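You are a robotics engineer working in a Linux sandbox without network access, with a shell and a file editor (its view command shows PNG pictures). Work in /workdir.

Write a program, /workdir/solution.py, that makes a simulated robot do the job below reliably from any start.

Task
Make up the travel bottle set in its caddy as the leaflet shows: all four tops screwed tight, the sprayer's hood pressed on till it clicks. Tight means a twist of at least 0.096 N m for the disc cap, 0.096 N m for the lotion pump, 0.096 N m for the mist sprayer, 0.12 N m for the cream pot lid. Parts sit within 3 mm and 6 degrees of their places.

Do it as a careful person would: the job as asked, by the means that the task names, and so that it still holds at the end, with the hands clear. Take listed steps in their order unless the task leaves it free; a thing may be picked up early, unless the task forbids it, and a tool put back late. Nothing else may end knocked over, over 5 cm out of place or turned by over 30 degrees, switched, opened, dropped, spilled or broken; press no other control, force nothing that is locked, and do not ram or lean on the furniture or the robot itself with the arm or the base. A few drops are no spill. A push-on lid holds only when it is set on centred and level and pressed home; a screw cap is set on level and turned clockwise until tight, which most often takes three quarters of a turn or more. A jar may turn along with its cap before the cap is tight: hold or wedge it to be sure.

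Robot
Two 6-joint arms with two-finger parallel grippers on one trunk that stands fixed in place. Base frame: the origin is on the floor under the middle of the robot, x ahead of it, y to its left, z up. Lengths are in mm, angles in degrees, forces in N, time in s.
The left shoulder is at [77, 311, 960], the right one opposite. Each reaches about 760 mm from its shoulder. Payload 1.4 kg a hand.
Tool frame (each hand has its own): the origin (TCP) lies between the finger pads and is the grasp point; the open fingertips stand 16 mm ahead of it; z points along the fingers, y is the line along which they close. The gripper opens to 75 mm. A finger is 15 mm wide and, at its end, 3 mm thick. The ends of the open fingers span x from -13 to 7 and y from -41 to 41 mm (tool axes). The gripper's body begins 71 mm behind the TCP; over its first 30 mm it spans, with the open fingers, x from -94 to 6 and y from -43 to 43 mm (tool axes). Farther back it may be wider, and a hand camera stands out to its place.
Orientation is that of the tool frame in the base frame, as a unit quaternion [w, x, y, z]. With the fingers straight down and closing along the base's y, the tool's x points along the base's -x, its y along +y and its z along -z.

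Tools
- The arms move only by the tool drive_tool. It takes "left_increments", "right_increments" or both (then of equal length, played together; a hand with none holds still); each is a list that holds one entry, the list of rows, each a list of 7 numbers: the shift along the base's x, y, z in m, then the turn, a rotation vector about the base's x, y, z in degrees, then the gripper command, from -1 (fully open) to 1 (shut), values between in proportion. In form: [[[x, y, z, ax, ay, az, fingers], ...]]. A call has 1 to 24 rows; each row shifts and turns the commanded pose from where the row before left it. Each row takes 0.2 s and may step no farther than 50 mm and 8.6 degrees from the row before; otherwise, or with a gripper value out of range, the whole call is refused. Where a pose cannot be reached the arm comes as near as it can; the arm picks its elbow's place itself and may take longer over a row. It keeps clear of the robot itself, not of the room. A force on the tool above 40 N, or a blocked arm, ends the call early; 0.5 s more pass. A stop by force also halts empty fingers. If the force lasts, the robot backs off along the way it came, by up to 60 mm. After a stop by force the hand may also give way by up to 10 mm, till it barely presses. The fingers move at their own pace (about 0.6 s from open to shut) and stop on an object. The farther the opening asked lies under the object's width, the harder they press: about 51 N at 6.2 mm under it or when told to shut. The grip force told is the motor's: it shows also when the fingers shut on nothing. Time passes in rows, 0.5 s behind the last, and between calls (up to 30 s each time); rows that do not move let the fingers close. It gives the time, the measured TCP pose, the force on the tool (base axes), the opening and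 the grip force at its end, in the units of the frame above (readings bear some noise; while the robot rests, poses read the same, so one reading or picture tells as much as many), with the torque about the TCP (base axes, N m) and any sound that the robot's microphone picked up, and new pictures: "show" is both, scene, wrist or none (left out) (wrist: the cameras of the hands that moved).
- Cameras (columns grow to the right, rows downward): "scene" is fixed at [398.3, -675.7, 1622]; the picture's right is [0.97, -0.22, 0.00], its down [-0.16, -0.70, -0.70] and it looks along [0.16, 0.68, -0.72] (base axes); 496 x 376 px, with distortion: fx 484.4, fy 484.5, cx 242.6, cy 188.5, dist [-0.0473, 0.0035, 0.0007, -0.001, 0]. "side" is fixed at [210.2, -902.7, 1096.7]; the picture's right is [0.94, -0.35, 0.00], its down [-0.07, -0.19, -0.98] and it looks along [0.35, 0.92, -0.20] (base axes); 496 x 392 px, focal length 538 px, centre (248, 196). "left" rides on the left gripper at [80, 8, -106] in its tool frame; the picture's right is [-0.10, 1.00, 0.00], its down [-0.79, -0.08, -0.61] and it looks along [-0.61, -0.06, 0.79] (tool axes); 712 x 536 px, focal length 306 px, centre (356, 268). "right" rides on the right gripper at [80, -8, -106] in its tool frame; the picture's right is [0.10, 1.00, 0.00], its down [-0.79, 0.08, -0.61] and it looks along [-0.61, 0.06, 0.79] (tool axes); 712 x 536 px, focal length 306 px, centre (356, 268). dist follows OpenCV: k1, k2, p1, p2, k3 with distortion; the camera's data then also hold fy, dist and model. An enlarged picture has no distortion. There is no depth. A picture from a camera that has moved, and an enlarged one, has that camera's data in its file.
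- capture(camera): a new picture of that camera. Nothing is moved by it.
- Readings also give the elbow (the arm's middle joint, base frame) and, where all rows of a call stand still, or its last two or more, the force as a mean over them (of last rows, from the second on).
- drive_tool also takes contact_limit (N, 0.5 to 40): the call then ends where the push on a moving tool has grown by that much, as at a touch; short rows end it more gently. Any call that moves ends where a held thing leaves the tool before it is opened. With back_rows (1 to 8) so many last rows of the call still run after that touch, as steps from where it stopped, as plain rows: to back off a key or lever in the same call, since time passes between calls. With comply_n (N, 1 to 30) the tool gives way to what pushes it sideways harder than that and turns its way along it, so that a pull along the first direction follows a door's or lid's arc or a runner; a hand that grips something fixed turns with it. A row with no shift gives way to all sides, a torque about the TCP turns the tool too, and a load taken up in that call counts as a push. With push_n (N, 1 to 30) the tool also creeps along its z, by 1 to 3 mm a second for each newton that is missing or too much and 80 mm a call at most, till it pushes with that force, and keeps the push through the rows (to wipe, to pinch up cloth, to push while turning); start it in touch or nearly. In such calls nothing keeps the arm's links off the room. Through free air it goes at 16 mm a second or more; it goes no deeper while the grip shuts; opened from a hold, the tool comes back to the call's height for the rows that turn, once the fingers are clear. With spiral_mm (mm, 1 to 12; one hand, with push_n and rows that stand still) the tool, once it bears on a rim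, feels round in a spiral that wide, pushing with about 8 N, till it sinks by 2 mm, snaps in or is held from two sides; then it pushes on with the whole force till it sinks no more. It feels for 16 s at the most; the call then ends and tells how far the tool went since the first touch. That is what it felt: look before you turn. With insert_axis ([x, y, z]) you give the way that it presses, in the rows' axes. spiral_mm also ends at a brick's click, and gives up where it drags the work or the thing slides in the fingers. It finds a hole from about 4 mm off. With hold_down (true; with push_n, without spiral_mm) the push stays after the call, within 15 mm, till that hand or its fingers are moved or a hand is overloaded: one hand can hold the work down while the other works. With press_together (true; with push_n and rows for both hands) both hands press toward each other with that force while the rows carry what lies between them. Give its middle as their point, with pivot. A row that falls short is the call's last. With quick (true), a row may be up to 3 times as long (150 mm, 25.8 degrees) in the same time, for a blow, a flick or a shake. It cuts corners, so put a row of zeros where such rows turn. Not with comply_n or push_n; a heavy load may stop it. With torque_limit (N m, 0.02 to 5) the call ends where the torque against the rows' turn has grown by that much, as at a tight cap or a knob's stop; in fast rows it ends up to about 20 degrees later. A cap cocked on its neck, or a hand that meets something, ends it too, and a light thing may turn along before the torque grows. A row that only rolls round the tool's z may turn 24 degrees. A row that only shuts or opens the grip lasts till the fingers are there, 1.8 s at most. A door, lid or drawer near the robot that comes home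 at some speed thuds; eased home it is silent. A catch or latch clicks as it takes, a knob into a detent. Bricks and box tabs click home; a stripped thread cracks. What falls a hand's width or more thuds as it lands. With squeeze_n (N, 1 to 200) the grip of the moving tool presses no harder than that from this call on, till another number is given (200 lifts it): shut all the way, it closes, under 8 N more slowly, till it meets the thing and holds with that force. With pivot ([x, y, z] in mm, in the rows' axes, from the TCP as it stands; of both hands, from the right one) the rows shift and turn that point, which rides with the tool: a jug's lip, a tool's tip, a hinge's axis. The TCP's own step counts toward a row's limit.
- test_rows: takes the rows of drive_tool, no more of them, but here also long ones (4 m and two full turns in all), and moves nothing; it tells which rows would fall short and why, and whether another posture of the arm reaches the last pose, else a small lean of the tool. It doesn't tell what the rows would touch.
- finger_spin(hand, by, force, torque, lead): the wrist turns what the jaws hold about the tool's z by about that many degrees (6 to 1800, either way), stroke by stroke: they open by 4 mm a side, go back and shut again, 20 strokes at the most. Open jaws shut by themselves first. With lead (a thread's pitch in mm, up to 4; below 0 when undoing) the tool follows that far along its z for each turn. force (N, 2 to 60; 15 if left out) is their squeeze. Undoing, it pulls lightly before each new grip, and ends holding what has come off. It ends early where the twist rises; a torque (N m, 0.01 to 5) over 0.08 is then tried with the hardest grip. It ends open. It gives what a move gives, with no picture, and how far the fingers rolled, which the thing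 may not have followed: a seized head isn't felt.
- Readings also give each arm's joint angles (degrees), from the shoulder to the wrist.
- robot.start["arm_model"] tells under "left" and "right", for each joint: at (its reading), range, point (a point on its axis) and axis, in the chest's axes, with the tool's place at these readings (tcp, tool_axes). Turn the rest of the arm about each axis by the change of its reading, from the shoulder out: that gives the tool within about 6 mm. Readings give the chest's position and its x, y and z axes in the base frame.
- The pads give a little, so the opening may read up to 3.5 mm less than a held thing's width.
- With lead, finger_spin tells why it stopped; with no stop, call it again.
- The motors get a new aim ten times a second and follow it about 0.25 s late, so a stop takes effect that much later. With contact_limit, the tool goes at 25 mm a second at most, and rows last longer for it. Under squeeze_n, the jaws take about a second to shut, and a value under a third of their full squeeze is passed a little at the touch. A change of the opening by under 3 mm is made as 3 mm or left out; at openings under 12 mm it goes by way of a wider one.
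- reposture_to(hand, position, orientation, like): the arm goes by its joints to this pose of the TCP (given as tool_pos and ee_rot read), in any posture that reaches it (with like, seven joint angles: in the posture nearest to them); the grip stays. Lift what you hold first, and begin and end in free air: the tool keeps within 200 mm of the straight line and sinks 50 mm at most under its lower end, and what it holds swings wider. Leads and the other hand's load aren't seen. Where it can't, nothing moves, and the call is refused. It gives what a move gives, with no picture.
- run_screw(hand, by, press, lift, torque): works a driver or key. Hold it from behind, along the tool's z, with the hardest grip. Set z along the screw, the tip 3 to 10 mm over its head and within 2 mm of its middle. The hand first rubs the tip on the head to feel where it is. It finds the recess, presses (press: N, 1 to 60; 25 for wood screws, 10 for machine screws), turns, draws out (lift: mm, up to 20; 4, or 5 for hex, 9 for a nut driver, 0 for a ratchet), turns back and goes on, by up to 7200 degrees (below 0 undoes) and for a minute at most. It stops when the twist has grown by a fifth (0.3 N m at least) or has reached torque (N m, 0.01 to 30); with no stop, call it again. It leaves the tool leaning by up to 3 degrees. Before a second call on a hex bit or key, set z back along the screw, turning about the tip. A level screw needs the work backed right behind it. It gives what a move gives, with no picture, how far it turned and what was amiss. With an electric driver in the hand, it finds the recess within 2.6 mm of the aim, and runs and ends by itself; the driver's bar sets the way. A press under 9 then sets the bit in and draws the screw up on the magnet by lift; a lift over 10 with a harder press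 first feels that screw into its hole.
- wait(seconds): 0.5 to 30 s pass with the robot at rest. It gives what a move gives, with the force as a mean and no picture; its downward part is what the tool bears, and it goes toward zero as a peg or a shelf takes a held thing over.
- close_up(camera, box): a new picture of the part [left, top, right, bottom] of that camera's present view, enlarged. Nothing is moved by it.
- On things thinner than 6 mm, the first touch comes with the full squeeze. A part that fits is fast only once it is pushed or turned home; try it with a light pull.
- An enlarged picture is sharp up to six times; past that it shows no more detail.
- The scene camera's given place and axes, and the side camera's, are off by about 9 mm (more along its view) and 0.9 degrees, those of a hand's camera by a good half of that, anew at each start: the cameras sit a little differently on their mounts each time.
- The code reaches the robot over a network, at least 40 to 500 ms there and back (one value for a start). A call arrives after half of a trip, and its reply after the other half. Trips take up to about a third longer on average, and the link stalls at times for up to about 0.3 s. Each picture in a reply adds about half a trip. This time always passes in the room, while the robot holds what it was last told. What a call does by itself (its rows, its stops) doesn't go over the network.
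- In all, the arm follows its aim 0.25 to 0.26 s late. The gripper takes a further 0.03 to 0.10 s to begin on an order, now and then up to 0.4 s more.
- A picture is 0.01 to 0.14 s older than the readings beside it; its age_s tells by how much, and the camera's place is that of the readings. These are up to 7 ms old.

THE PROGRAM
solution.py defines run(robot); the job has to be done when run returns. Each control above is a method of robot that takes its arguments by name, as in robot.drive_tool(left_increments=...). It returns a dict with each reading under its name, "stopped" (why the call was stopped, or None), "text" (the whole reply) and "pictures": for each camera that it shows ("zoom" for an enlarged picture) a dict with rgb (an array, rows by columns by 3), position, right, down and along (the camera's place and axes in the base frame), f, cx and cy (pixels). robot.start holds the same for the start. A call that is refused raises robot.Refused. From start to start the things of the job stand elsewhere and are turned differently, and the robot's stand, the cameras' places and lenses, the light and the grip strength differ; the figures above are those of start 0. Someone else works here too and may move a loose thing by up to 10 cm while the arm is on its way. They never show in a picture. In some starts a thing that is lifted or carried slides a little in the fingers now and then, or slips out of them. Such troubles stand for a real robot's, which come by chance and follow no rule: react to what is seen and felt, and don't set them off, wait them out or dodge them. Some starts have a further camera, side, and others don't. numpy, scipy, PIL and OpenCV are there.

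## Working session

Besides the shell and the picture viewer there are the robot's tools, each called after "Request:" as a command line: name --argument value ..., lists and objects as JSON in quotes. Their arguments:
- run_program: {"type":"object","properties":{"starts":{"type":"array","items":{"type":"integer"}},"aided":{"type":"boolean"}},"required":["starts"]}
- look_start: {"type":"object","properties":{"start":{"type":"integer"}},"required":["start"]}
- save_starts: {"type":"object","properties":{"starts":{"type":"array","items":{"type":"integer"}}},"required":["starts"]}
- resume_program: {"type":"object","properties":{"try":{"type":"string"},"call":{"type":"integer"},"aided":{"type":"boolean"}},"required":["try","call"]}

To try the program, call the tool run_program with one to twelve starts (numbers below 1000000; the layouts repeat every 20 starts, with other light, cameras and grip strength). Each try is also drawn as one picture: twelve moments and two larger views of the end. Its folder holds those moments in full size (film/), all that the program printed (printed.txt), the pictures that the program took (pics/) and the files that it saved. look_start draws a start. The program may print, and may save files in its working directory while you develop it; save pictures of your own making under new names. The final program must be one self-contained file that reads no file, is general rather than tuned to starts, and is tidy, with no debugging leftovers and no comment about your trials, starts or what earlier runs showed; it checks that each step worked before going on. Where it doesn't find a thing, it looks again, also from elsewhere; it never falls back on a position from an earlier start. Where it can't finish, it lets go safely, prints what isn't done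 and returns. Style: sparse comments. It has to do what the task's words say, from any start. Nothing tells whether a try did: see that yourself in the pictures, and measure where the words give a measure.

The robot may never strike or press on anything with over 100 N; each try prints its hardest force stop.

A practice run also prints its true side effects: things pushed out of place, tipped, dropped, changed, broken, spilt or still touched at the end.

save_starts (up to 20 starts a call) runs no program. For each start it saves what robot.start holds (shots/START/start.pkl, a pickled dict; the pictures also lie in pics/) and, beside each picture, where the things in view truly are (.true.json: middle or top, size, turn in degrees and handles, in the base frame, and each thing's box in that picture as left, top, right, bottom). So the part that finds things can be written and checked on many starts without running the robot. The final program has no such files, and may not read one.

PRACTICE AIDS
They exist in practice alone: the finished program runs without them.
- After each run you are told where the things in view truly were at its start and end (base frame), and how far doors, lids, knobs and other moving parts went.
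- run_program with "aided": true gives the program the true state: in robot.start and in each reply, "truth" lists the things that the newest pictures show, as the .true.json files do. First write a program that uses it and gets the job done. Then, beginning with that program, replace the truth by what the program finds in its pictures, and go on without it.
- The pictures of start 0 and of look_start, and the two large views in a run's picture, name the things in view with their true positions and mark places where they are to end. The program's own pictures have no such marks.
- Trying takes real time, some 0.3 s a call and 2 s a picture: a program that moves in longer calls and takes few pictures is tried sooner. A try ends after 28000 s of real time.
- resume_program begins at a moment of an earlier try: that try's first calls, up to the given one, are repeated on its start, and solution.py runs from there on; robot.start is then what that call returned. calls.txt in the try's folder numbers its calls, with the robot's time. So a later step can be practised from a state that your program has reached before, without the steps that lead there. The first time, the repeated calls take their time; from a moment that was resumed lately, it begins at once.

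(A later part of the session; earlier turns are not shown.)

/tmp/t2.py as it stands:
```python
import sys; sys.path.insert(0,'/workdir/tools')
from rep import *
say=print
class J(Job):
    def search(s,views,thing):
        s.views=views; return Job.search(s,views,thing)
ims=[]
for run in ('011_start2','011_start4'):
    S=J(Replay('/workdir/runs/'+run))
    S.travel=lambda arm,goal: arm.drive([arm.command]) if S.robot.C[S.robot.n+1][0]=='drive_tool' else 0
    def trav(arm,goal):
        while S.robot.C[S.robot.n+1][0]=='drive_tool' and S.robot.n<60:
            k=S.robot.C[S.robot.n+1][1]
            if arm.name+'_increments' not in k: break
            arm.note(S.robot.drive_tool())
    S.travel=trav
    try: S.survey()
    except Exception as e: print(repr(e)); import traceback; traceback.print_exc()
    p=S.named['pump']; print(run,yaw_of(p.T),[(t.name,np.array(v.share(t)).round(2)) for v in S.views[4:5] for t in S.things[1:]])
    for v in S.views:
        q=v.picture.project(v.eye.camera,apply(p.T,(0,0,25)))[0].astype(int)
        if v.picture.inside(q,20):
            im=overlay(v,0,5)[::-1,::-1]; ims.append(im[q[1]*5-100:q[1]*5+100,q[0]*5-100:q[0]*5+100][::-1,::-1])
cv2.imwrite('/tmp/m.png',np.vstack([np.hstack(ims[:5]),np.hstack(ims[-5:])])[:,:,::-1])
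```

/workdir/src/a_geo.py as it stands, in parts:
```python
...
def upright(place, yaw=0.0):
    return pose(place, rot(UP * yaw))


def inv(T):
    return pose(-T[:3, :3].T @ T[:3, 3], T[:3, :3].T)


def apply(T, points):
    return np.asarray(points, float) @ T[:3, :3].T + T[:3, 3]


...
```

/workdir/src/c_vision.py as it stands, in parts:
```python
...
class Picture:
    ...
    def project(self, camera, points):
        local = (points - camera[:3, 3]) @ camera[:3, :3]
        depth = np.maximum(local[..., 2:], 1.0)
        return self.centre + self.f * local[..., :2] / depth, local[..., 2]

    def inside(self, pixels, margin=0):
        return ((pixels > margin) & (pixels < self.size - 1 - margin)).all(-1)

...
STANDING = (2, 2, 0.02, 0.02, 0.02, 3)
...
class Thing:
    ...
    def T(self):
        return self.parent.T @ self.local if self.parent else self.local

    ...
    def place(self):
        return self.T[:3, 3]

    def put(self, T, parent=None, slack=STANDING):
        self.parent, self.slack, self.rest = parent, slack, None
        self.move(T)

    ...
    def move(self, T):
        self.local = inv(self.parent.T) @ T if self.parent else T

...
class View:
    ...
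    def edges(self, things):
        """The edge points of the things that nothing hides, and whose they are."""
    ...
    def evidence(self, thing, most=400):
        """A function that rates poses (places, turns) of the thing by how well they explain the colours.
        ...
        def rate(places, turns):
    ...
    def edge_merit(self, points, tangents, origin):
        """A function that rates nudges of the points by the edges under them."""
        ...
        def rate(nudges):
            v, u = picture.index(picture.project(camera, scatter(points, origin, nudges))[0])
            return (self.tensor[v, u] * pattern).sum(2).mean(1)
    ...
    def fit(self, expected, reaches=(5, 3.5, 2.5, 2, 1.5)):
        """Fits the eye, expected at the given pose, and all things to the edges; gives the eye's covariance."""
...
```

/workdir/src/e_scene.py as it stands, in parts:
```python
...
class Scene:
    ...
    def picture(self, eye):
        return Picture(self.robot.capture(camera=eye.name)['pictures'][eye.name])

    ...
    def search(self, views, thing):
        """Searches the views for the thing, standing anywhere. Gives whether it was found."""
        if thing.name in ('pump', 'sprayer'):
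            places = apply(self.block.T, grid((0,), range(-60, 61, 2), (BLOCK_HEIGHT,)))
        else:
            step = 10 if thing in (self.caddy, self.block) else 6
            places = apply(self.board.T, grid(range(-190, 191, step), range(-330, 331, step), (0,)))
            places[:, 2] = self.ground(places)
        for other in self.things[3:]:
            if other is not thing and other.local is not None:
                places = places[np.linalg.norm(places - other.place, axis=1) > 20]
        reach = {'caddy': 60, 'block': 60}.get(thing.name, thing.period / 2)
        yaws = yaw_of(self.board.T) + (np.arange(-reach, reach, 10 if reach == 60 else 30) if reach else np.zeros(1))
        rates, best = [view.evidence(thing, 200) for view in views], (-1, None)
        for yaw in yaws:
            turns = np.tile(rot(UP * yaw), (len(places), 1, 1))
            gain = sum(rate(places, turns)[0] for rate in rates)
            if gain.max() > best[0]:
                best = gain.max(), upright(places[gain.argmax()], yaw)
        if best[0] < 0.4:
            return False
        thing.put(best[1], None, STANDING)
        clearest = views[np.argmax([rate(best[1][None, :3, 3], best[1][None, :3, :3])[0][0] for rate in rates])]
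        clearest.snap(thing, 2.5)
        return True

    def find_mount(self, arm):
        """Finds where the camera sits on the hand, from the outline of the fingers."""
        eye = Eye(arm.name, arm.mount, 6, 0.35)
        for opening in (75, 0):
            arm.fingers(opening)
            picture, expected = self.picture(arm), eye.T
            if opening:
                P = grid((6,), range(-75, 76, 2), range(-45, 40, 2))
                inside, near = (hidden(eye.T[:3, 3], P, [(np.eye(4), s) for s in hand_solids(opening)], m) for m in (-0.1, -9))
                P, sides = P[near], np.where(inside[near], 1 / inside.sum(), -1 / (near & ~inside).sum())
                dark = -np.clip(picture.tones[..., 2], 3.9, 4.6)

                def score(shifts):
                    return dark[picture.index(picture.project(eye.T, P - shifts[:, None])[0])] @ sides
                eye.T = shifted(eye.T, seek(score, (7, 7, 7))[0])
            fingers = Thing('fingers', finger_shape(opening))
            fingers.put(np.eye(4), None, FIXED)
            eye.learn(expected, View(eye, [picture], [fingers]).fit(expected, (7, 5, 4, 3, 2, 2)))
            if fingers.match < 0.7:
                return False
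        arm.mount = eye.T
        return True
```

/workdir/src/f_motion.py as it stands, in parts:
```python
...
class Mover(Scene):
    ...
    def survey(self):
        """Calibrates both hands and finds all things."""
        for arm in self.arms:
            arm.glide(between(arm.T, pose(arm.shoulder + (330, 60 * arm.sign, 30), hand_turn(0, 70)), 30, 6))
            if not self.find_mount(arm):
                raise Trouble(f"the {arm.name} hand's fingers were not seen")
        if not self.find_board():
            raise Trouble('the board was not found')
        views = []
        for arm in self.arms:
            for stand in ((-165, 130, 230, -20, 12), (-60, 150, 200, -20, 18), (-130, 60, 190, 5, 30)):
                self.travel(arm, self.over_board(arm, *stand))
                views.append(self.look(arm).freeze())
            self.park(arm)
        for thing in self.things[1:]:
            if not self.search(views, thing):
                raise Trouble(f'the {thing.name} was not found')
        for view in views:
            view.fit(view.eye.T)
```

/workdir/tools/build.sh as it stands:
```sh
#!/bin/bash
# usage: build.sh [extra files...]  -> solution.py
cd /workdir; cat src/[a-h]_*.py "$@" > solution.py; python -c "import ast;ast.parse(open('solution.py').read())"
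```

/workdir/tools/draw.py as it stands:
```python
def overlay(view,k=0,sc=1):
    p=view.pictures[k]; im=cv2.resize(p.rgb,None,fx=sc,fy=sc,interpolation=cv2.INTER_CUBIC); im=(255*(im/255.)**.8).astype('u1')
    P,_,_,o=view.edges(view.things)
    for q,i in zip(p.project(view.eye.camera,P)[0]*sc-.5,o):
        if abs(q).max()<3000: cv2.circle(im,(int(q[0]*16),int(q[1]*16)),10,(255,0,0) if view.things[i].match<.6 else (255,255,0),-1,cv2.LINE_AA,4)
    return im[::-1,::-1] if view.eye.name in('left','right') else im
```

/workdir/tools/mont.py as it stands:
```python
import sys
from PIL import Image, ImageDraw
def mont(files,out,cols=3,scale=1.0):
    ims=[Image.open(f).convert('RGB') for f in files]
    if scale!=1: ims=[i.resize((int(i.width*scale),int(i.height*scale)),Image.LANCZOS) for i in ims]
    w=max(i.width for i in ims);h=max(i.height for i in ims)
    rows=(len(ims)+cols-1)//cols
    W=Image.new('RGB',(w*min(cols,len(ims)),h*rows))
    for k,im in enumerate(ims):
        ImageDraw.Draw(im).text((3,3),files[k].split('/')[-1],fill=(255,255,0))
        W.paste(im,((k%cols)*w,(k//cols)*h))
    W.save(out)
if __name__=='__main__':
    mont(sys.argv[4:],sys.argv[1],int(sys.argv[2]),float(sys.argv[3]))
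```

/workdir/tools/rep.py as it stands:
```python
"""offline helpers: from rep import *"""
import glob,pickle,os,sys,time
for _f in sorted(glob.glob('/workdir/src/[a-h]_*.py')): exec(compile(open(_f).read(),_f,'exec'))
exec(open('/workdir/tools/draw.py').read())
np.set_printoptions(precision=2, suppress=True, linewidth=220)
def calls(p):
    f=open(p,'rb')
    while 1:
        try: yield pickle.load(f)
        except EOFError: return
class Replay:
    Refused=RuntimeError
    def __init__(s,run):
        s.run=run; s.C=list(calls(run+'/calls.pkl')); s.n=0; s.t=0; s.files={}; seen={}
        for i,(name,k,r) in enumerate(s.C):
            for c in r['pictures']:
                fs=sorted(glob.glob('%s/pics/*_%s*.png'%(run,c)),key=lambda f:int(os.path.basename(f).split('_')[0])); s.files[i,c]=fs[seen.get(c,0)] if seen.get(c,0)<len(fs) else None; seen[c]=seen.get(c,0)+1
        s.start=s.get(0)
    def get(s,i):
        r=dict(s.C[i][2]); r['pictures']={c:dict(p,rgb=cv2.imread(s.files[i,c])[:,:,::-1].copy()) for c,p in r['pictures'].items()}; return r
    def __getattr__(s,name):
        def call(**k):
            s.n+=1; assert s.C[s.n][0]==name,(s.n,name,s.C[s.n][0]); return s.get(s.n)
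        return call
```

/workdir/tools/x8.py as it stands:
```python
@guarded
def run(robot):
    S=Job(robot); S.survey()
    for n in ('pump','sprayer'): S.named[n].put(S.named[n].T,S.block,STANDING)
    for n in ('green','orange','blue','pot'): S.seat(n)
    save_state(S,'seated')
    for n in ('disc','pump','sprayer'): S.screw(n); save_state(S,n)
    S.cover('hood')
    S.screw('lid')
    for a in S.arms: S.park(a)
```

View /tmp/m.png

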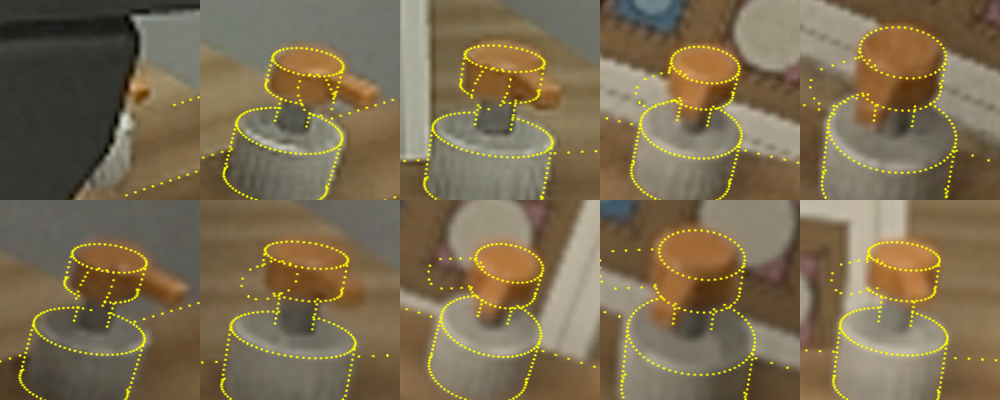

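```bash
cd /workdir && cat >> /tmp/t2.py <<'E'
    p=S.named['pump']
ims=[]
T0=p.T
for yaw in range(-180,180,15):
    p.move(upright(T0[:3,3],yaw)); out=[]
    for v in S.views:
        P,tg,_,_=v.edges([p]); L=apply(inv(p.T),P); k=(L[:,0]<-8.6)&(L[:,2]>26)
        e=v.edge_merit(P[k],tg[k],p.place)(np.zeros((1,6)))[0]*k.sum()/20 if k.sum() else 0
        out.append((e,v.evidence(p,3000)(p.place[None],p.T[None,:3,:3])[0,0]))
    print(yaw,np.array(out).sum(0),np.array(out)[:,0])
p.move(upright(T0[:3,3],0))
for v in S.views:
    q=v.picture.project(v.eye.camera,apply(p.T,(0,0,25)))[0].astype(int)
    if v.picture.inside(q,20):
        im=overlay(v,0,8)[::-1,::-1]; ims.append(im[q[1]*8-140:q[1]*8+140,q[0]*8-140:q[0]*8+140][::-1,::-1])
cv2.imwrite('/tmp/m.png',np.hstack(ims[:5])[:,:,::-1])
E
python /tmp/t2.py | tail -24
```

```text
  File "/tmp/t2.py", line 25
    p=S.named['pump']
IndentationError: unexpected indent
```

View /tmp/m.png

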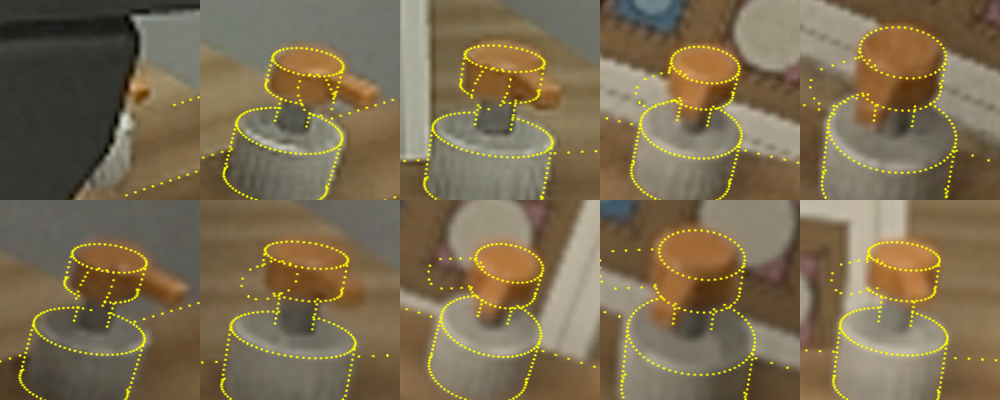

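```bash
cd /workdir && sed -i '25d' /tmp/t2.py && python /tmp/t2.py | tail -24
```

```text
-180 [0.18 1.88] [0.   0.   0.07 0.04 0.   0.06]
-165 [0.14 1.92] [ 0.04  0.04  0.04 -0.02  0.01  0.03]
-150 [0.23 1.89] [ 0.08  0.05  0.05 -0.03  0.05  0.02]
-135 [0.23 1.83] [ 0.08  0.05  0.07  0.08  0.01 -0.06]
-120 [0.25 1.77] [ 0.04  0.03  0.07  0.16  0.05 -0.1 ]
-105 [0.19 1.79] [ 0.06  0.01  0.05  0.14  0.02 -0.09]
-90 [0.19 1.81] [ 0.11  0.03  0.03  0.08  0.03 -0.08]
-75 [0.26 1.96] [ 0.11  0.08  0.04  0.03  0.1  -0.1 ]
-60 [0.24 2.1 ] [ 0.11  0.03  0.05  0.08  0.04 -0.07]
-45 [0.29 2.16] [ 0.   -0.04  0.08  0.19  0.01  0.05]
-30 [0.22 2.09] [-0.03  0.08 -0.02  0.03  0.08  0.07]
-15 [0.57 2.32] [ 0.14  0.16  0.08  0.14  0.11 -0.05]
0 [1.36 2.56] [0.24 0.26 0.17 0.26 0.21 0.23]
15 [1.15 2.33] [0.16 0.3  0.17 0.01 0.4  0.11]
30 [0.66 2.32] [0.13 0.22 0.12 0.07 0.09 0.03]
45 [0.32 1.99] [ 0.1   0.15  0.1   0.   -0.06  0.04]
60 [0.41 1.87] [ 0.09  0.11  0.1  -0.01  0.08  0.04]
75 [0.43 1.82] [ 0.08  0.09  0.11 -0.05  0.16  0.04]
90 [0.29 1.88] [ 0.05  0.04  0.09 -0.04  0.1   0.04]
105 [0.21 1.99] [ 0.02  0.03  0.08 -0.04  0.1   0.02]
120 [0.16 2.14] [ 0.01 -0.    0.07 -0.04  0.08  0.04]
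135 [0.17 2.16] [-0.02 -0.02  0.06  0.    0.09  0.06]
150 [0.26 2.1 ] [ 0.01  0.01 -0.07  0.08  0.16  0.07]
165 [0.09 2.  ] [ 0.02 -0.    0.05  0.06 -0.02 -0.02]
```

View /tmp/m.png

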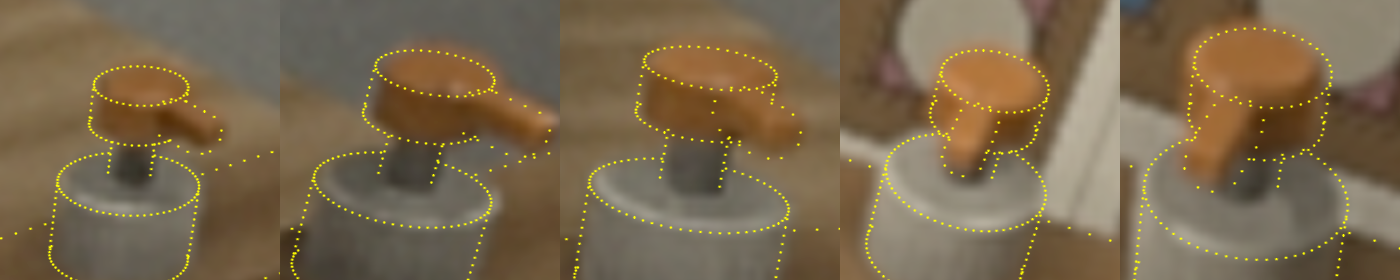

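```bash
cd /workdir && python - <<'E'
p='src/e_scene.py'; s=open(p).read()
s=s.replace('''        reach = {'caddy': 60, 'block': 60}.get(thing.name, thing.period / 2)
''','''        reach = {'caddy': 60, 'block': 60, 'pump': 0}.get(thing.name, thing.period / 2)
''')
s=s.replace('''        thing.put(best[1], None, STANDING)
''','''        thing.put(best[1], self.block if thing.name in ('pump', 'sprayer') else None, STANDING)
''')
s=s.replace('''    def find_mount(self''','''    def find_nozzle(self, views):
        """Turns the pump about its axis to where it suits the views best."""
        pump = self.named['pump']
        T, rates, scores = pump.T, [view.evidence(pump, 2000) for view in views], []
        for yaw in range(0, 360, 8):
            pump.move(T @ upright((0, 0, 0), yaw))
            score = sum(rate(pump.place[None], pump.T[None, :3, :3])[0, 0] for rate in rates)
            for view in views:
                P, tangents, _, _ = view.edges([pump])
                if len(P):
                    score += view.edge_merit(P, tangents, pump.place)(np.zeros((1, 6)))[0] * len(P) / 20
            scores.append((score, pump.T))
        pump.move(max(scores, key=first)[1])

    def find_mount(self''')
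open(p,'w').write(s)
p='src/f_motion.py'; s=open(p).read()
s=s.replace('''            view.fit(view.eye.T)
''','''            view.fit(view.eye.T)
        self.find_nozzle(views)
''')
open(p,'w').write(s)
E
sed -i "/for n in ('pump','sprayer'): S.named/d" tools/x8.py; python /tmp/t2.py | head -2 | cut -c1-60; tools/build.sh tools/dev.py tools/x8.py
```

```text
011_start2 0.4048897271634794 [('caddy', array([1.11, 0.73])
011_start4 -0.9867299793149082 [('caddy', array([1.1 , 0.78]
```

Request:
run_program --starts '[2,4]' --aided true

```text
start 2: the program ran to its end; ended at 216 s after 146 calls; force stops 0; side effects: none; picture: runs/015_start2/film.png
truly, at the start (base frame, mm): green refill bottle middle [500.0, 235.0, 792.0], turned -90.0 degrees; orange refill bottle middle [500.0, 160.0, 792.0], turned -90.0 degrees; blue refill bottle middle [500.0, 85.0, 792.0], turned -90.0 degrees; pink cream pot middle [500.0, 5.0, 773.0], turned -90.0 degrees; disc cap middle [490.0, -75.0, 760.0], turned -90.0 degrees; lotion pump middle [656.0, -110.0, 803.0], turned -90.0 degrees; mist sprayer middle [660.0, -185.0, 802.0], turned -90.0 degrees; sprayer hood middle [555.0, -185.0, 761.0], turned 180.0 degrees; cream pot lid middle [480.0, -160.0, 756.0], turned -90.0 degrees; hair towel middle [576.0, 576.0, 763.0], its own corners [[556.0, 567.0, 745.0], [682.0, 479.0, 748.0], [667.0, 660.0, 745.0], [465.0, 712.0, 745.0]], 33% lying open
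truly, at the end (base frame, mm): green refill bottle middle [656.0, 205.0, 798.0], turned -89.0 degrees; orange refill bottle middle [656.0, 142.0, 798.0], turned -91.0 degrees; blue refill bottle middle [655.0, 77.0, 798.0], turned -89.0 degrees; pink cream pot middle [584.0, -29.0, 773.0], turned -96.0 degrees; disc cap middle [490.0, -75.0, 760.0], turned -90.0 degrees; lotion pump middle [656.0, -110.0, 803.0], turned -90.0 degrees; mist sprayer middle [660.0, -185.0, 802.0], turned -90.0 degrees; sprayer hood middle [555.0, -185.0, 761.0], turned 180.0 degrees; cream pot lid middle [480.0, -160.0, 756.0], turned -90.0 degrees; grey work board middle [575.0, 25.0, 777.0], turned -90.0 degrees; bottle caddy middle [655.0, 110.0, 765.0], turned -90.0 degrees; bottle leaflet middle [900.0, 32.0, 873.0], turned -101.0 degrees
 tilt)
    ~~~~~~~~~~~~~^^^^^^^^^^^^^^^^^^^^^^^^^^^
  File "solution.py", line 1332, in approach
    self.watch(arm, thing)
    ~~~~~~~~~~^^^^^^^^^^^^
  File "solution.py", line 1249, in watch
    raise Trouble(f'the {thing.name} is not where it was')
<run_path>.Trouble: the pot is not where it was

start 4: the program ran to its end; ended at 770 s after 527 calls; force stops 0; side effects: tb mister is still touched; picture: runs/015_start4/film.png
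truly, at the start (base frame, mm): green refill bottle middle [500.0, 235.0, 792.0], turned -90.0 degrees; orange refill bottle middle [500.0, 160.0, 792.0], turned -90.0 degrees; blue refill bottle middle [500.0, 85.0, 792.0], turned -90.0 degrees; pink cream pot middle [500.0, 5.0, 773.0], turned -90.0 degrees; disc cap middle [490.0, -75.0, 760.0], turned -90.0 degrees; lotion pump middle [656.0, -110.0, 803.0], turned -90.0 degrees; mist sprayer middle [660.0, -185.0, 802.0], turned -90.0 degrees; sprayer hood middle [555.0, -185.0, 761.0], turned 180.0 degrees; cream pot lid middle [480.0, -160.0, 756.0], turned -90.0 degrees; hair towel middle [576.0, 576.0, 763.0], its own corners [[556.0, 567.0, 745.0], [682.0, 479.0, 748.0], [667.0, 660.0, 745.0], [465.0, 712.0, 745.0]], 33% lying open
truly, at the end (base frame, mm): green refill bottle middle [650.0, 209.0, 798.0], turned -93.0 degrees; orange refill bottle middle [649.0, 145.0, 798.0], turned -93.0 degrees; blue refill bottle middle [649.0, 80.0, 798.0], turned -90.0 degrees; pink cream pot middle [649.0, 15.0, 779.0], turned -91.0 degrees; disc cap middle [650.0, 209.0, 843.0], turned -51.0 degrees; lotion pump middle [647.0, 142.0, 820.0], turned -35.0 degrees; mist sprayer middle [660.0, -186.0, 869.0], turned -90.0 degrees; sprayer hood middle [555.0, -185.0, 761.0], turned 180.0 degrees; cream pot lid middle [480.0, -160.0, 756.0], turned -90.0 degrees; grey work board middle [575.0, 25.0, 777.0], turned -90.0 degrees; bottle caddy middle [649.0, 113.0, 765.0], turned -91.0 degrees; bottle leaflet middle [860.0, 69.0, 873.0], turned -94.0 degrees; hair towel middle [576.0, 576.0, 763.0], its own corners [[556.0, 567.0, 745.0], [682.0, 479.0, 748.0], [667.0, 660.0, 745.0], [465.0, 712.0, 745.0]], 33%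 lying open
_down(arm, [stop] * (stop is not spot) + self.free_spots(thing))
    ~~~~~~~~~~~~~^^^^^^^^^^^^^^^^^^^^^^^^^^^^^^^^^^^^^^^^^^^^^^^^^^^^^^^^^^^
  File "solution.py", line 1426, in set_down
    raise Trouble(f'no place to set the {thing.name} down')
<run_path>.Trouble: no place to set the sprayer down
```

```bash
cd /workdir; for s in 2 4; do echo == $s; grep -E "PLAN|landed|stroke|total|TIGHT|SWING|HOOD|hold|stopped|Trouble|Error|STATE" runs/015_start$s/log.txt | cut -c1-200; done
```

```text
== 2
PLAN green left (np.float64(1.181817071122282), 50) caddy (0, 96.0, 6.0)
      hold green match 0.78 -> 0.91 [-1.01  0.13  0.35 -0.6  -2.1  -0.29] (np.float64(0.7499888321934713), np.float64(0.623543223588425))
      hold green match 0.84 -> 0.94 [-0.85  0.13  0.33 -0.63 -1.71 -0.2 ] (np.float64(0.7434444854756331), np.float64(0.4526030000735886))
      hold green match 0.82 -> 0.91 [-0.85  0.12  0.26 -0.59 -1.97 -0.25] (np.float64(0.7506969879481408), np.float64(0.47134423909065337))
   landed green 1.1
PLAN orange left (np.float64(0.5661525735027695), 50) caddy (0, 32.0, 6.0)
   landed orange -0.4
PLAN blue left (np.float64(0.42698538989126433), 50) caddy (0, -32.0, 6.0)
   landed blue 1.5
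PLAN pot left (np.float64(0.30650331513162143), 50) caddy (0, -98.0, 6.0)
    raise Trouble(f'the {thing.name} is not where it was')
<run_path>.Trouble: the pot is not where it was
== 4
PLAN green left (np.float64(0.30872565089056536), 50) caddy (0, 96.0, 6.0)
      hold green match 0.82 -> 0.91 [-0.63  0.01  0.06 -0.08 -1.55 -0.07] (np.float64(0.7495104839533119), np.float64(0.636908481488692))
      hold green match 0.81 -> 0.87 [-0.54  0.06  0.   -0.19 -1.48 -0.15] (np.float64(0.750342734409293), np.float64(0.48415029491177936))
   landed green -0.5
PLAN orange left (np.float64(0.14087618033595106), 50) caddy (0, 32.0, 6.0)
   landed orange -0.7
PLAN blue left (np.float64(-0.26097080827937447), 50) caddy (0, -32.0, 6.0)
      hold blue match 0.85 -> 0.87 [ 0.26  0.17 -0.2  -0.68  0.6  -0.24] (np.float64(0.7478143718023165), np.float64(0.454646040776619))
   landed blue 0.3
PLAN pot left (np.float64(-0.06386767894755252), 56) caddy (0, -98.0, 6.0)
   landed pot 0.6
STATE seated call 166
PLAN disc left (np.int64(0), 50) green (0, 0, 82.8)
      hold disc match 0.71 -> 0.97 [-0.77 -0.08  1.69  0.53  1.19 -0.11] (np.float64(0.717796464544443), np.float64(0.4707004528513751))
   landed disc -1.3
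STATE disc_on call 195
   stroke disc 107.5 [ 0.01  0.03 -0.01 -0.01  0.02 -0.03  0.01  0.01  0.03 -0.    0.02  0.   -0.03] base 0.06 25.4 18.7
SWING left 50 -64 44
   total 107.5 height 81.7 yaw -64 caddy [646.67 121.33 747.3 ] 0.914871450670732
   stroke disc 107.5 [-0.03  0.03 -0.01  0.    0.01  0.01 -0.03 -0.01  0.01  0.01 -0.01 -0.01 -0.01] base 0.05 24.6 39.8
   total 215.0 height 80.9 yaw -170 caddy [646.97 120.66 747.31] 1.0371559087105648
   stroke disc 110 [ 0.03  0.03 -0.02  0.01 -0.02  0.    0.02 -0.02  0.04  0.    0.03] base 0.05 24.8 38.9
   total 325.0 height 79.9 yaw 72 caddy [646.1  120.36 747.3 ] 0.8590182553830452
   stroke disc 110 [ 0.   -0.01  0.01  0.04  0.02  0.   -0.02 -0.01  0.04  0.02 -0.01] base 0.05 24.8 38.6
   total 435.0 height 79.0 yaw -43 caddy [646.04 120.38 747.29] 0.8871156454291531
   stroke disc 110 [-0.01 -0.02  0.01  0.   -0.03  0.01  0.02  0.01 -0.01  0.    0.04] base 0.05 24.6 36.0
   total 545.0 height 78.1 yaw -160 caddy [646.28 120.48 747.28] 0.9391036880557352
   stroke disc 110 [ 0.   -0.04  0.01  0.    0.01 -0.01  0.01 -0.01  0.01  0.02  0.  ] base 0.05 25.1 37.9
   total 655.0 height 77.1 yaw 93 caddy [645.2  120.61 747.27] 1.0174577199321775
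   stroke disc 80.0 [ 0.01  0.01 -0.02  0.03  0.02  0.1   0.1   0.14  0.14  0.12  0.15  0.14  0.17  0.28] base 0.06 24.6 35.5
TIGHT disc True 735.0 height 76.6 caddy [643.51 121.01 747.27] 0.17413984035966432
STATE disc call 328
PLAN pump left (np.int64(-16), 70) orange (0, 0, 82.8)
      hold pump match 0.74 -> 0.58 [-5.16 -0.15  6.72  1.72 -9.44  0.36] (np.float64(0.7241365429179601), np.float64(-0.4915476632029778))
      hold pump match 0.78 -> 0.89 [-1.69 -0.13  2.4  -1.49 -0.5  -0.41] (np.float64(0.8127175959962655), np.float64(-0.41000595598541567))
      hold pump match 0.80 -> 0.91 [-1.65 -0.14  2.33 -1.54 -0.49 -0.58] (np.float64(0.8230451519604798), np.float64(-0.4492003535680807))
      hold pump match 0.78 -> 0.85 [-1.67 -0.08  2.32 -1.22 -0.09 -0.14] (np.float64(0.824825019683934), np.float64(-0.544345847347978))
   landed pump -0.3
STATE pump_on call 381
   stroke pump 80 [-0.03 -0.03 -0.01  0.03  0.01 -0.03  0.02  0.  ] base 0.05 25.1 19.5
SWING left 62 -72 44
   total 80 height 82.1 yaw -14 caddy [644.26 121.68 747.28] 0.04720986178401457
   stroke pump 75.0 [ 0.    0.02  0.   -0.01 -0.01  0.01  0.    0.    0.03] base 0.05 24.8 39.5
   total 155.0 height 81.5 yaw -92 caddy [643.41 121.04 747.27] -0.18872191446404665
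   stroke pump 120 [ 0.02  0.    0.01 -0.04  0.    0.   -0.03  0.02  0.01 -0.01  0.05 -0.05] base 0.05 24.8 34.8
   total 275.0 height 80.4 yaw 147 caddy [643.7  120.99 747.24] 0.015488854402387911
   stroke pump 107.5 [-0.01  0.   -0.05 -0.07  0.01  0.   -0.03 -0.01  0.03 -0.02  0.01  0.    0.02] base 0.05 25.1 39.7
   total 382.5 height 79.6 yaw 43 caddy [643.99 122.13 747.24] 0.051734271472296894
   stroke pump 120 [-0.02 -0.03  0.01 -0.02  0.02 -0.01  0.02 -0.03 -0.01 -0.04  0.02 -0.05] base 0.05 25.1 35.3
   total 502.5 height 78.7 yaw -78 caddy [643.67 121.15 747.23] -0.217068118660708
   stroke pump 120 [ 0.   -0.03  0.01  0.    0.    0.   -0.05  0.    0.03 -0.04 -0.01  0.  ] base 0.05 24.8 39.8
   total 622.5 height 77.6 yaw 164 caddy [643.82 121.65 747.23] -0.11233315701922462
   stroke pump 112.5 [ 0.04  0.02 -0.06 -0.05  0.02 -0.01 -0.05 -0.01  0.08  0.07  0.08  0.13  0.14  0.14  0.18  0.15  0.26  0.34] base 0.05 24.8 40.7
TIGHT pump True 735.0 height 76.8 caddy [644.17 121.34 747.24] -0.591969120576169
STATE pump call 515
PLAN sprayer right (np.int64(0), 62) blue (0, 0, 82.8)
      hold sprayer match 0.34 -> 0.35 [-2.84  0.65  3.6   1.61  3.34  3.49] (np.float64(0.26097653828052875), np.float64(0.45513496699004435))
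    raise Trouble(f'no place to set the {thing.name} down')
<run_path>.Trouble: no place to set the sprayer down
```

```bash
cd /workdir && ls -l --time-style=full-iso runs/015_start4/ov | sed -n '2p;$p' ; ls -l --time-style=full-iso runs/015_start2/ov | sed -n '2p;$p'; ls runs/015_start4/ov | wc -l; sed -n '/STATE pump call/,$p' runs/015_start4/log.txt | cut -c1-260 | head -30; ls runs/015_start4/ov | tail -4; cd runs/015_start4/ov; python ../../../tools/mont.py /tmp/m.png 2 1 $(ls | tail -4)
```

```text
-rw-r--r-- 1 agent agent 51145 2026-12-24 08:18:47.900933199 +0000 013.jpg
-rw-r--r-- 1 agent agent 39546 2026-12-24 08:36:52.319908362 +0000 527.jpg
-rw-r--r-- 1 agent agent 55389 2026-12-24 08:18:30.869011340 +0000 013.jpg
-rw-r--r-- 1 agent agent 55727 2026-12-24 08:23:07.841868916 +0000 146.jpg
69
STATE pump call 515
PLAN sprayer right (np.int64(0), 62) blue (0, 0, 82.8)
#519 t=756 look right innov [ 2.08  0.81 -0.32  0.29  0.1   0.03] board:0.93/28 sprayer:0.90/188[ 0.6 -0.3  0.  -0.  -0.  -5. ] 2.6s
      sprayer est-true [ 1.1 -0.2 -0.6] lean 0.0/0 yaw -6/-90.0 [754.0, 851.0]
      share sprayer 0.86 0.39 match 0.90
#521 t=760 look right innov [-0.04 -0.05  0.26  0.15  0.01 -0.04] board:1.00/23 sprayer:0.81/141[ 0.6 -0.1  0.  -0.   0.  -1.8] 1.8s
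      sprayer est-true [ 1.7 -0.2 -0.5] lean 0.0/0 yaw -8/-90.0 [754.0, 851.0]
      share sprayer 0.85 -0.32 match 0.81
#525 t=766 look right innov [-0.01 -0.19 -0.84 -0.05  0.03 -0.  ] board:1.00/22 sprayer:0.61/122[-6.5 17.5  0.  -0.   0.  -4.9] 1.3s
      sprayer est-true [-4.9 18.3 -1.5] lean 0.0/0 yaw -13/-90.0 [754.0, 851.0]
#527 t=770 look right innov [-0.27 -0.05 -0.27 -0.03  0.14  0.  ] board:1.00/4 sprayer:0.34/122[-0.3 -0.1 -0.3 -0.   0.1  0. ] 1.3s
      sprayer est-true [-5.4 18.  -0.9] lean 0.4/0 yaw -13/-90.0 [821.0, 918.0]
      hold sprayer match 0.34 -> 0.35 [-2.84  0.65  3.6   1.61  3.34  3.49] (np.float64(0.26097653828052875), np.float64(0.45513496699004435))
Traceback (most recent call last):
  File "solution.py", line 1609, in run
    try: f(Spy(robot))
         ~^^^^^^^^^^^^
  File "solution.py", line 1624, in run
    for n in ('disc','pump','sprayer'): S.screw(n); save_state(S,n)
                                        ~~~~~~~^^^
  File "solution.py", line 1515, in screw
    arm = self.bring(top, Spot(flask, (0, 0, thread.start), thread.depth))
  File "solution.py", line 1444, in bring
    self.set_down(arm, [stop] * (stop is not spot) + self.free_spots(thing))
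    ~~~~~~~~~~~~~^^^^^^^^^^^^^^^^^^^^^^^^^^^^^^^^^^^^^^^^^^^^^^^^^^^^^^^^^^^
  File "solution.py", line 1426, in set_down
    raise Trouble(f'no place to set the {thing.name} down')
<run_path>.Trouble: no place to set the sprayer down

519.jpg
521.jpg
525.jpg
527.jpg
```

View /tmp/m.png

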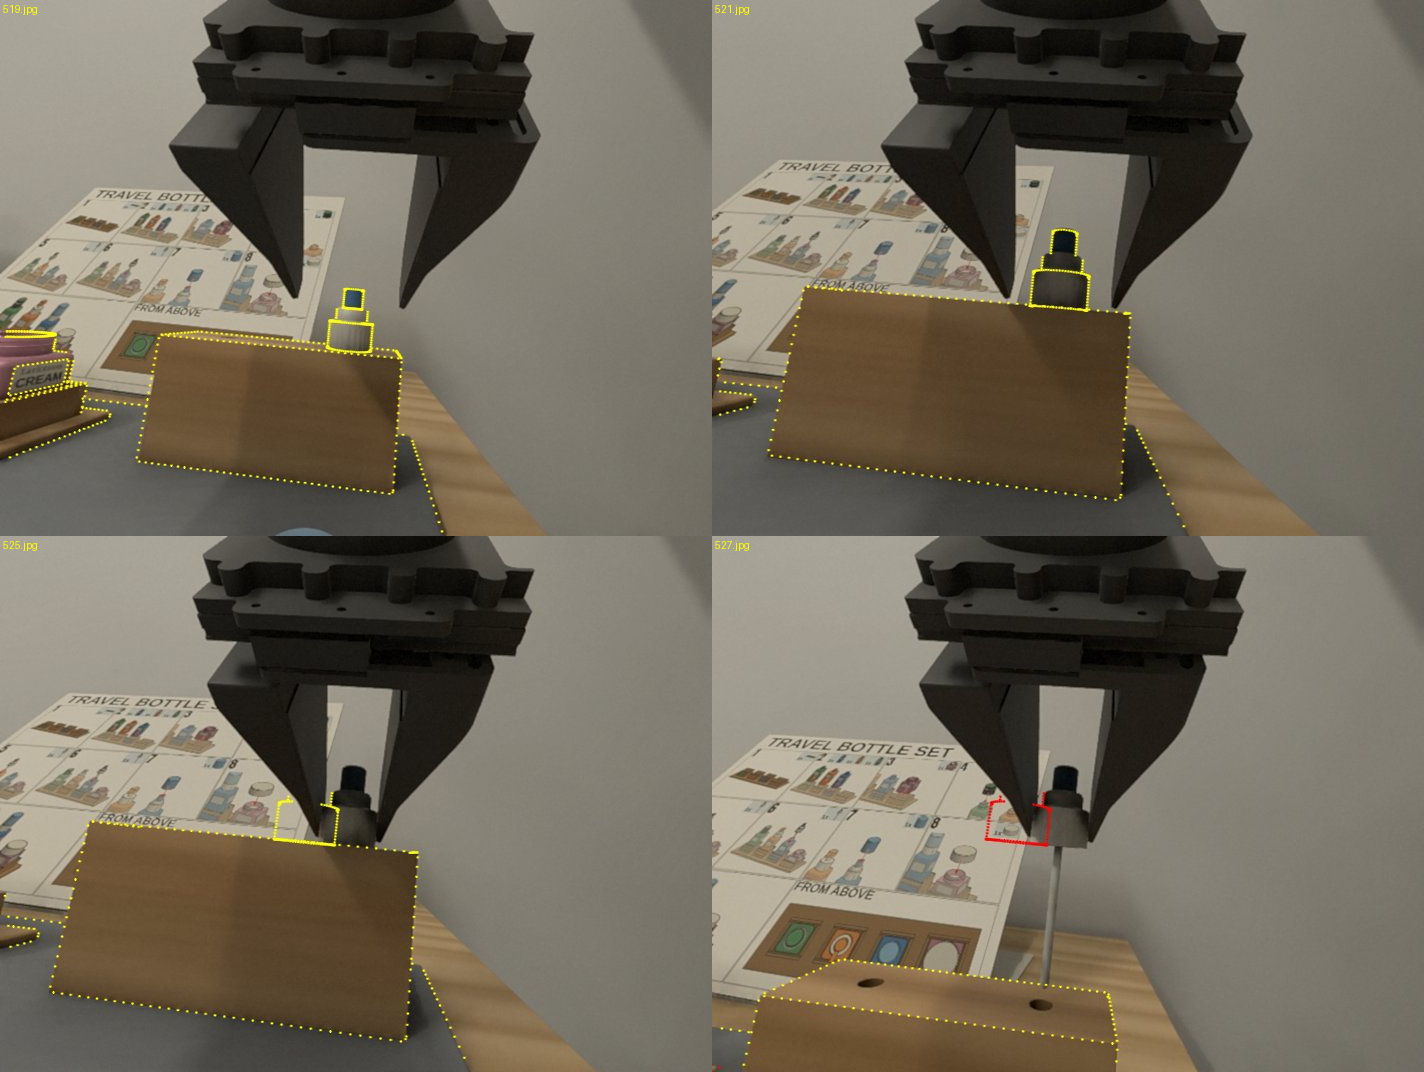

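```bash
cd /workdir && sed -n '/PLAN disc/,/STATE disc_on/p;/PLAN pump/,/STATE pump_on/p' runs/015_start4/log.txt | cut -c1-230; grep share runs/015_start[24]/log.txt | awk '{k=$3; if(!(k in n)){lo[k]=9;m[k]=9}; n[k]++; if($5<lo[k])lo[k]=$5; if($7<m[k])m[k]=$7} END{for(k in n)print k,n[k],lo[k],m[k]}'; tail -22 runs/015_start2/log.txt | head -5 | cut -c1-200
```

```text
PLAN disc left (np.int64(0), 50) green (0, 0, 82.8)
#169 t=258 look left innov [ 0.15  0.2  -0.47  0.05  0.14 -0.14] board:0.94/82 disc:0.98/116[ 1.4  0.7 -0.   0.  -0.   1.5] 1.5s
      disc est-true [ 0.7 -0.3  0.2] lean 0.0/0 yaw 1/-90.0 [748.0, 772.0]
      share disc 0.91 0.73 match 0.98
#171 t=260 look left innov [-0.26  0.2   0.32 -0.08 -0.15 -0.01] board:0.68/38 disc:0.74/115[-2.8 -0.3 -0.  -0.   0.  10.7] 1.5s
      disc est-true [-2.1 -0.5  0.2] lean 0.0/0 yaw 11/-90.0 [748.0, 772.0]
      share disc 0.77 0.51 match 0.74
#176 t=267 look left innov [-0.14  0.19 -0.68 -0.01  0.12 -0.  ] board:0.58/33 disc:0.70/87[ 0.6  0.1  0.   0.   0.  -1.5] 1.8s
      disc est-true [-1.5 -0.4  0.2] lean 0.0/0 yaw 10/-90.0 [748.0, 773.0]
#178 t=269 look left innov [ 0.05  0.02  0.01 -0.03  0.07  0.01] board:0.83/36 disc:0.71/87[ 0.   0.  -0.  -0.   0.1  0. ] 1.4s
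      disc est-true [-1.2 -0.4 -0.1] lean 0.5/0 yaw 10/-90.0 [761.0, 785.0]
      hold disc match 0.71 -> 0.97 [-0.77 -0.08  1.69  0.53  1.19 -0.11] (np.float64(0.717796464544443), np.float64(0.4707004528513751))
#180 t=276 look left innov [ 0.53  0.78 -1.03  0.11  0.05  0.03] board:0.67/18 caddy:0.85/88[ 2.  -0.7  0.   0.  -0.   0.1] green:0.86/205[ 1.6 -1.   0.3  0.  -0.1 -0.3] disc:1.00/86[ 0.5  0.8 -1.   0.1  0.   0. ] 2.0s
      caddy est-true [ 2.3 -0.8 -0.1] lean 0.1/0 yaw 1/-89.0 [748.0, 782.0]
      green est-true [ 1.2 -1.2  0.7] lean 0.1/0 yaw 1/-89.0 [754.0, 843.0]
      disc est-true [ 2.  -1.2  0.4] lean 0.2/1 yaw 53/-47.0 [851.0, 876.0]
      share caddy 0.17 -0.48 match 0.85
      share green 0.79 0.21 match 0.86
#187 t=284 look left innov [-0.52  0.01  0.21 -0.01  0.02 -0.  ] board:0.65/20 caddy:0.84/108[-1.5  0.4 -0.  -0.  -0.  -0.2] green:0.83/205[-0.7  0.6 -0.4 -0.  -0.  -0. ] disc:0.99/86[-0.5 -0.   0.2 -0.   0.  -0. ] 2.5s
      caddy est-true [ 0.8 -0.4 -0.1] lean 0.0/0 yaw 1/-89.0 [748.0, 782.0]
      green est-true [ 0.5 -0.5  0.4] lean 0.1/0 yaw 1/-89.0 [754.0, 843.0]
      disc est-true [ 1.2 -0.3 -0.2] lean 0.3/1 yaw 53/-47.0 [848.0, 873.0]
      share caddy 0.21 -0.39 match 0.84
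      share green 0.83 0.14 match 0.83
      sink 8.6 [ 1.02 -0.78  0.   -0.06 -0.33 -0.3 ] 1.5
      sink -0.7 [-3.56  1.06 -0.    0.17  1.13  0.  ] 0
      sink -1.0 [-1.1   1.34 -0.    0.42  0.02 -0.14] 1.5
      sink -1.0 [-1.34  1.29 -0.    0.42  0.02 -0.11] 3.0
      sink -1.4 [-1.41  0.75 -0.    0.27  0.04  0.03] 4.5
   landed disc -1.3
STATE disc_on call 195
PLAN pump left (np.int64(-16), 70) orange (0, 0, 82.8)
#331 t=494 look left innov [ 0.32  0.1   1.08  0.04 -0.13  0.02] board:1.00/24 pump:0.90/219[ 1.9  0.4 -0.   0.   0.  -1.4] 1.5s
      pump est-true [ 1.2 -0.1 -1.6] lean 0.0/0 yaw -1/-90.0 [754.0, 851.0]
      share pump 0.72 0.40 match 0.90
#333 t=497 look left innov [ 0.16 -0.24  0.8  -0.07 -0.01 -0.01] board:0.57/21 pump:0.86/148[ 0.9  0.4  0.   0.   0.  -0.9] 1.5s
      pump est-true [ 2.1  0.3 -1.6] lean 0.0/0 yaw -2/-90.0 [754.0, 851.0]
      share pump 0.83 -0.40 match 0.86
#338 t=504 look left innov [-0.16 -0.03 -0.95  0.01 -0.   -0.  ] board:0.91/22 pump:0.78/114[-0.5 -0.3  0.  -0.  -0.  -1. ] 1.7s
      pump est-true [ 1.6  1.  -1.5] lean 0.0/0 yaw -3/-90.0 [754.0, 852.0]
#340 t=507 look left innov [ 0.08 -0.   -0.6   0.01  0.05 -0.01] pump:0.74/167[ 0.1 -0.  -0.6  0.   0.1 -0. ] 1.3s
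      pump est-true [ 1.5  1.1 -2.1] lean 0.5/0 yaw -3/-90.0 [819.0, 916.0]
      hold pump match 0.74 -> 0.58 [-5.16 -0.15  6.72  1.72 -9.44  0.36] (np.float64(0.7241365429179601), np.float64(-0.4915476632029778))
#342 t=512 look left innov [-0.03  0.    0.01 -0.   -0.02  0.  ] orange:0.76/66[-0.9 -1.3 -0.  -0.   0.  -1.1] pump:0.78/167[-0. -0.  0.  0. -0.  0.] 1.9s
      caddy est-true [-2.6 -1.5 -0.1] lean 0.0/0 yaw -1/-90.0 [748.0, 782.0]
      orange est-true [-1.1 -1.3  0.3] lean 0.1/0 yaw -1/-90.0 [754.0, 843.0]
      pump est-true [-0.4  0.5 -2.5] lean 0.1/0 yaw 56/-31.0 [857.0, 954.0]
      share caddy 0.00 0.00 match 0.00
      share orange 0.04 0.28 match 0.76
      hold pump match 0.78 -> 0.89 [-1.69 -0.13  2.4  -1.49 -0.5  -0.41] (np.float64(0.8127175959962655), np.float64(-0.41000595598541567))
#344 t=515 look left innov [ 0.06  0.04 -0.33 -0.03  0.02 -0.01] orange:0.78/98[ 1.9  1.5  0.1  0.  -0.   1. ] blue:0.40/52 pump:0.80/167[ 0.1  0.  -0.3 -0.   0.  -0. ] 1.8s
      caddy est-true [ 0.7  0.2 -0.1] lean 0.0/0 yaw 1/-90.0 [748.0, 782.0]
      orange est-true [0.9 0.4 0.4] lean 0.0/0 yaw 0/-90.0 [754.0, 843.0]
      pump est-true [-0.2  0.1 -0.7] lean 0.5/0 yaw 55/-32.0 [846.0, 944.0]
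      share caddy 0.00 0.00 match 0.00
      share orange 0.15 0.50 match 0.78
      hold pump match 0.80 -> 0.91 [-1.65 -0.14  2.33 -1.54 -0.49 -0.58] (np.float64(0.8230451519604798), np.float64(-0.4492003535680807))
      sink 41.4 [0.47 0.97 0.   0.16 0.08 0.21] 0
      sink 39.4 [ 0.72 -0.31  0.   -0.21 -0.35  0.22] 0
      sink 36.7 [-0.01 -1.43  0.   -0.38 -0.22 -0.11] 0
      sink 33.9 [ 1.02 -0.78  0.   -0.25 -0.25  0.07] 0
      sink 32.1 [ 0.58 -0.19  0.    0.04 -0.04  0.18] 0
      sink 31.9 [ 1.79 -0.93  0.   -0.31 -0.47  0.13] 1.5
      sink 28.7 [-1.88 -0.16  0.   -0.14  1.1  -0.27] 0
      sink 25.8 [ 0.85 -0.82  0.   -0.1   0.06  0.19] 0
      sink 24.7 [ 1.68 -0.96  0.   -0.36 -0.33  0.13] 1.5
      sink 20.0 [-0.92 -0.1   0.    0.17  0.78 -0.04] 0
      sink 22.4 [ 0.99 -1.03  0.   -0.25 -0.26  0.19] 1.5
      sink 18.3 [-1.77 -0.22  0.   -0.05  1.12 -0.17] 0
      sink 16.7 [ 0.93 -0.3   0.   -0.13 -0.31  0.14] 0
      sink 15.5 [ 0.93 -0.59  0.   -0.21 -0.36  0.  ] 1.5
      sink 10.5 [-2.77 -0.4   0.    0.    1.63 -0.28] 0
      sink 8.6 [ 1.   -0.05  0.   -0.02 -0.34  0.23] 0
      sink 6.5 [ 0.94 -0.78  0.   -0.2  -0.29  0.22] 0
      sink 8.1 [ 1.87 -0.47  0.   -0.14 -0.41  0.24] 1.5
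      sink 3.4 [-1.22 -1.11  0.   -0.28  0.93 -0.31] 0
      sink -0.9 [ 0.33 -0.06 -0.   -0.15  0.13 -0.11] 0
      sink -5.0 [ 0.27 -0.39 -0.   -0.09  0.23  0.07] 0
      sink -8.0 [ 0.49 -0.69 -0.   -0.09  0.18 -0.07] 0
      sink -11.0 [ 0.76 -0.87 -0.   -0.15  0.1   0.04] 0
#371 t=541 look left innov [ 0.09  0.13  0.11 -0.08  0.02 -0.  ] board:0.33/6 caddy:0.89/168[-0.7 -0.7 -0.   0.  -0.  -0.8] orange:0.84/179[ 0.3 -0.  -0.  -0.   0.  -0.3] pump:0.78/167[ 0.1  0.1  0.1 -0.1  0.  -0. ] 2.1s
      caddy est-true [-0.5 -1.2 -0.1] lean 0.0/0 yaw 0/-90.0 [748.0, 782.0]
      orange est-true [-0.7 -0.4  0.4] lean 0.0/0 yaw 0/-90.0 [754.0, 843.0]
      pump est-true [-0.1  0.4 -1.5] lean 0.3/0 yaw 57/-31.0 [787.0, 885.0]
      share caddy 0.28 0.17 match 0.89
      share orange 0.73 0.33 match 0.84
      hold pump match 0.78 -> 0.85 [-1.67 -0.08  2.32 -1.22 -0.09 -0.14] (np.float64(0.824825019683934), np.float64(-0.544345847347978))
      sink 6.4 [-0.2  -0.56  0.    0.03 -0.03 -0.14] 0
      sink 2.3 [-0.31  0.15  0.   -0.07 -0.03  0.22] 0
      sink -0.6 [ 0.05 -0.04 -0.    0.02 -0.18 -0.01] 0
      sink -1.0 [-0.04 -0.02 -0.    0.08 -0.15 -0.07] 1.5
      sink -0.7 [-0.12 -0.14 -0.    0.06 -0.02 -0.07] 3.0
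      sink -1.8 [-0.31  0.03 -0.    0.11  0.1  -0.01] 4.5
   landed pump -0.3
STATE pump_on call 381
orange 11 0.05 0.76
sprayer 2 -0.32 0.81
pump 11 -0.40 0.76
pot 4 -0.45 0.37
caddy 40 -0.48 0.00
disc 11 -0.01 0.74
blue 6 0.18 0.76
green 10 0.13 0.83
Traceback (most recent call last):
  File "solution.py", line 1609, in run
    try: f(Spy(robot))
         ~^^^^^^^^^^^^
  File "solution.py", line 1622, in run
```

```bash
cd /workdir/runs/015_start4/ov; ls | tr '\n' ' '; python ../../../tools/mont.py /tmp/m.png 3 0.8 $(ls | awk -F. '$1>328 && $1<400' | head -9)
```

```text
013.jpg 015.jpg 017.jpg 020.jpg 022.jpg 024.jpg 028.jpg 030.jpg 033.jpg 035.jpg 037.jpg 041.jpg 061.jpg 064.jpg 066.jpg 069.jpg 071.jpg 073.jpg 079.jpg 100.jpg 103.jpg 105.jpg 108.jpg 110.jpg 112.jpg 115.jpg 138.jpg 141.jpg 143.jpg 146.jpg 148.jpg 150.jpg 152.jpg 166.jpg 169.jpg 171.jpg 176.jpg 178.jpg 180.jpg 187.jpg 212.jpg 215.jpg 217.jpg 237.jpg 254.jpg 276.jpg 293.jpg 309.jpg 328.jpg 331.jpg 333.jpg 338.jpg 340.jpg 342.jpg 344.jpg 371.jpg 393.jpg 396.jpg 398.jpg 414.jpg 434.jpg 454.jpg 473.jpg 492.jpg 515.jpg 519.jpg 521.jpg 525.jpg 527.jpg 
```

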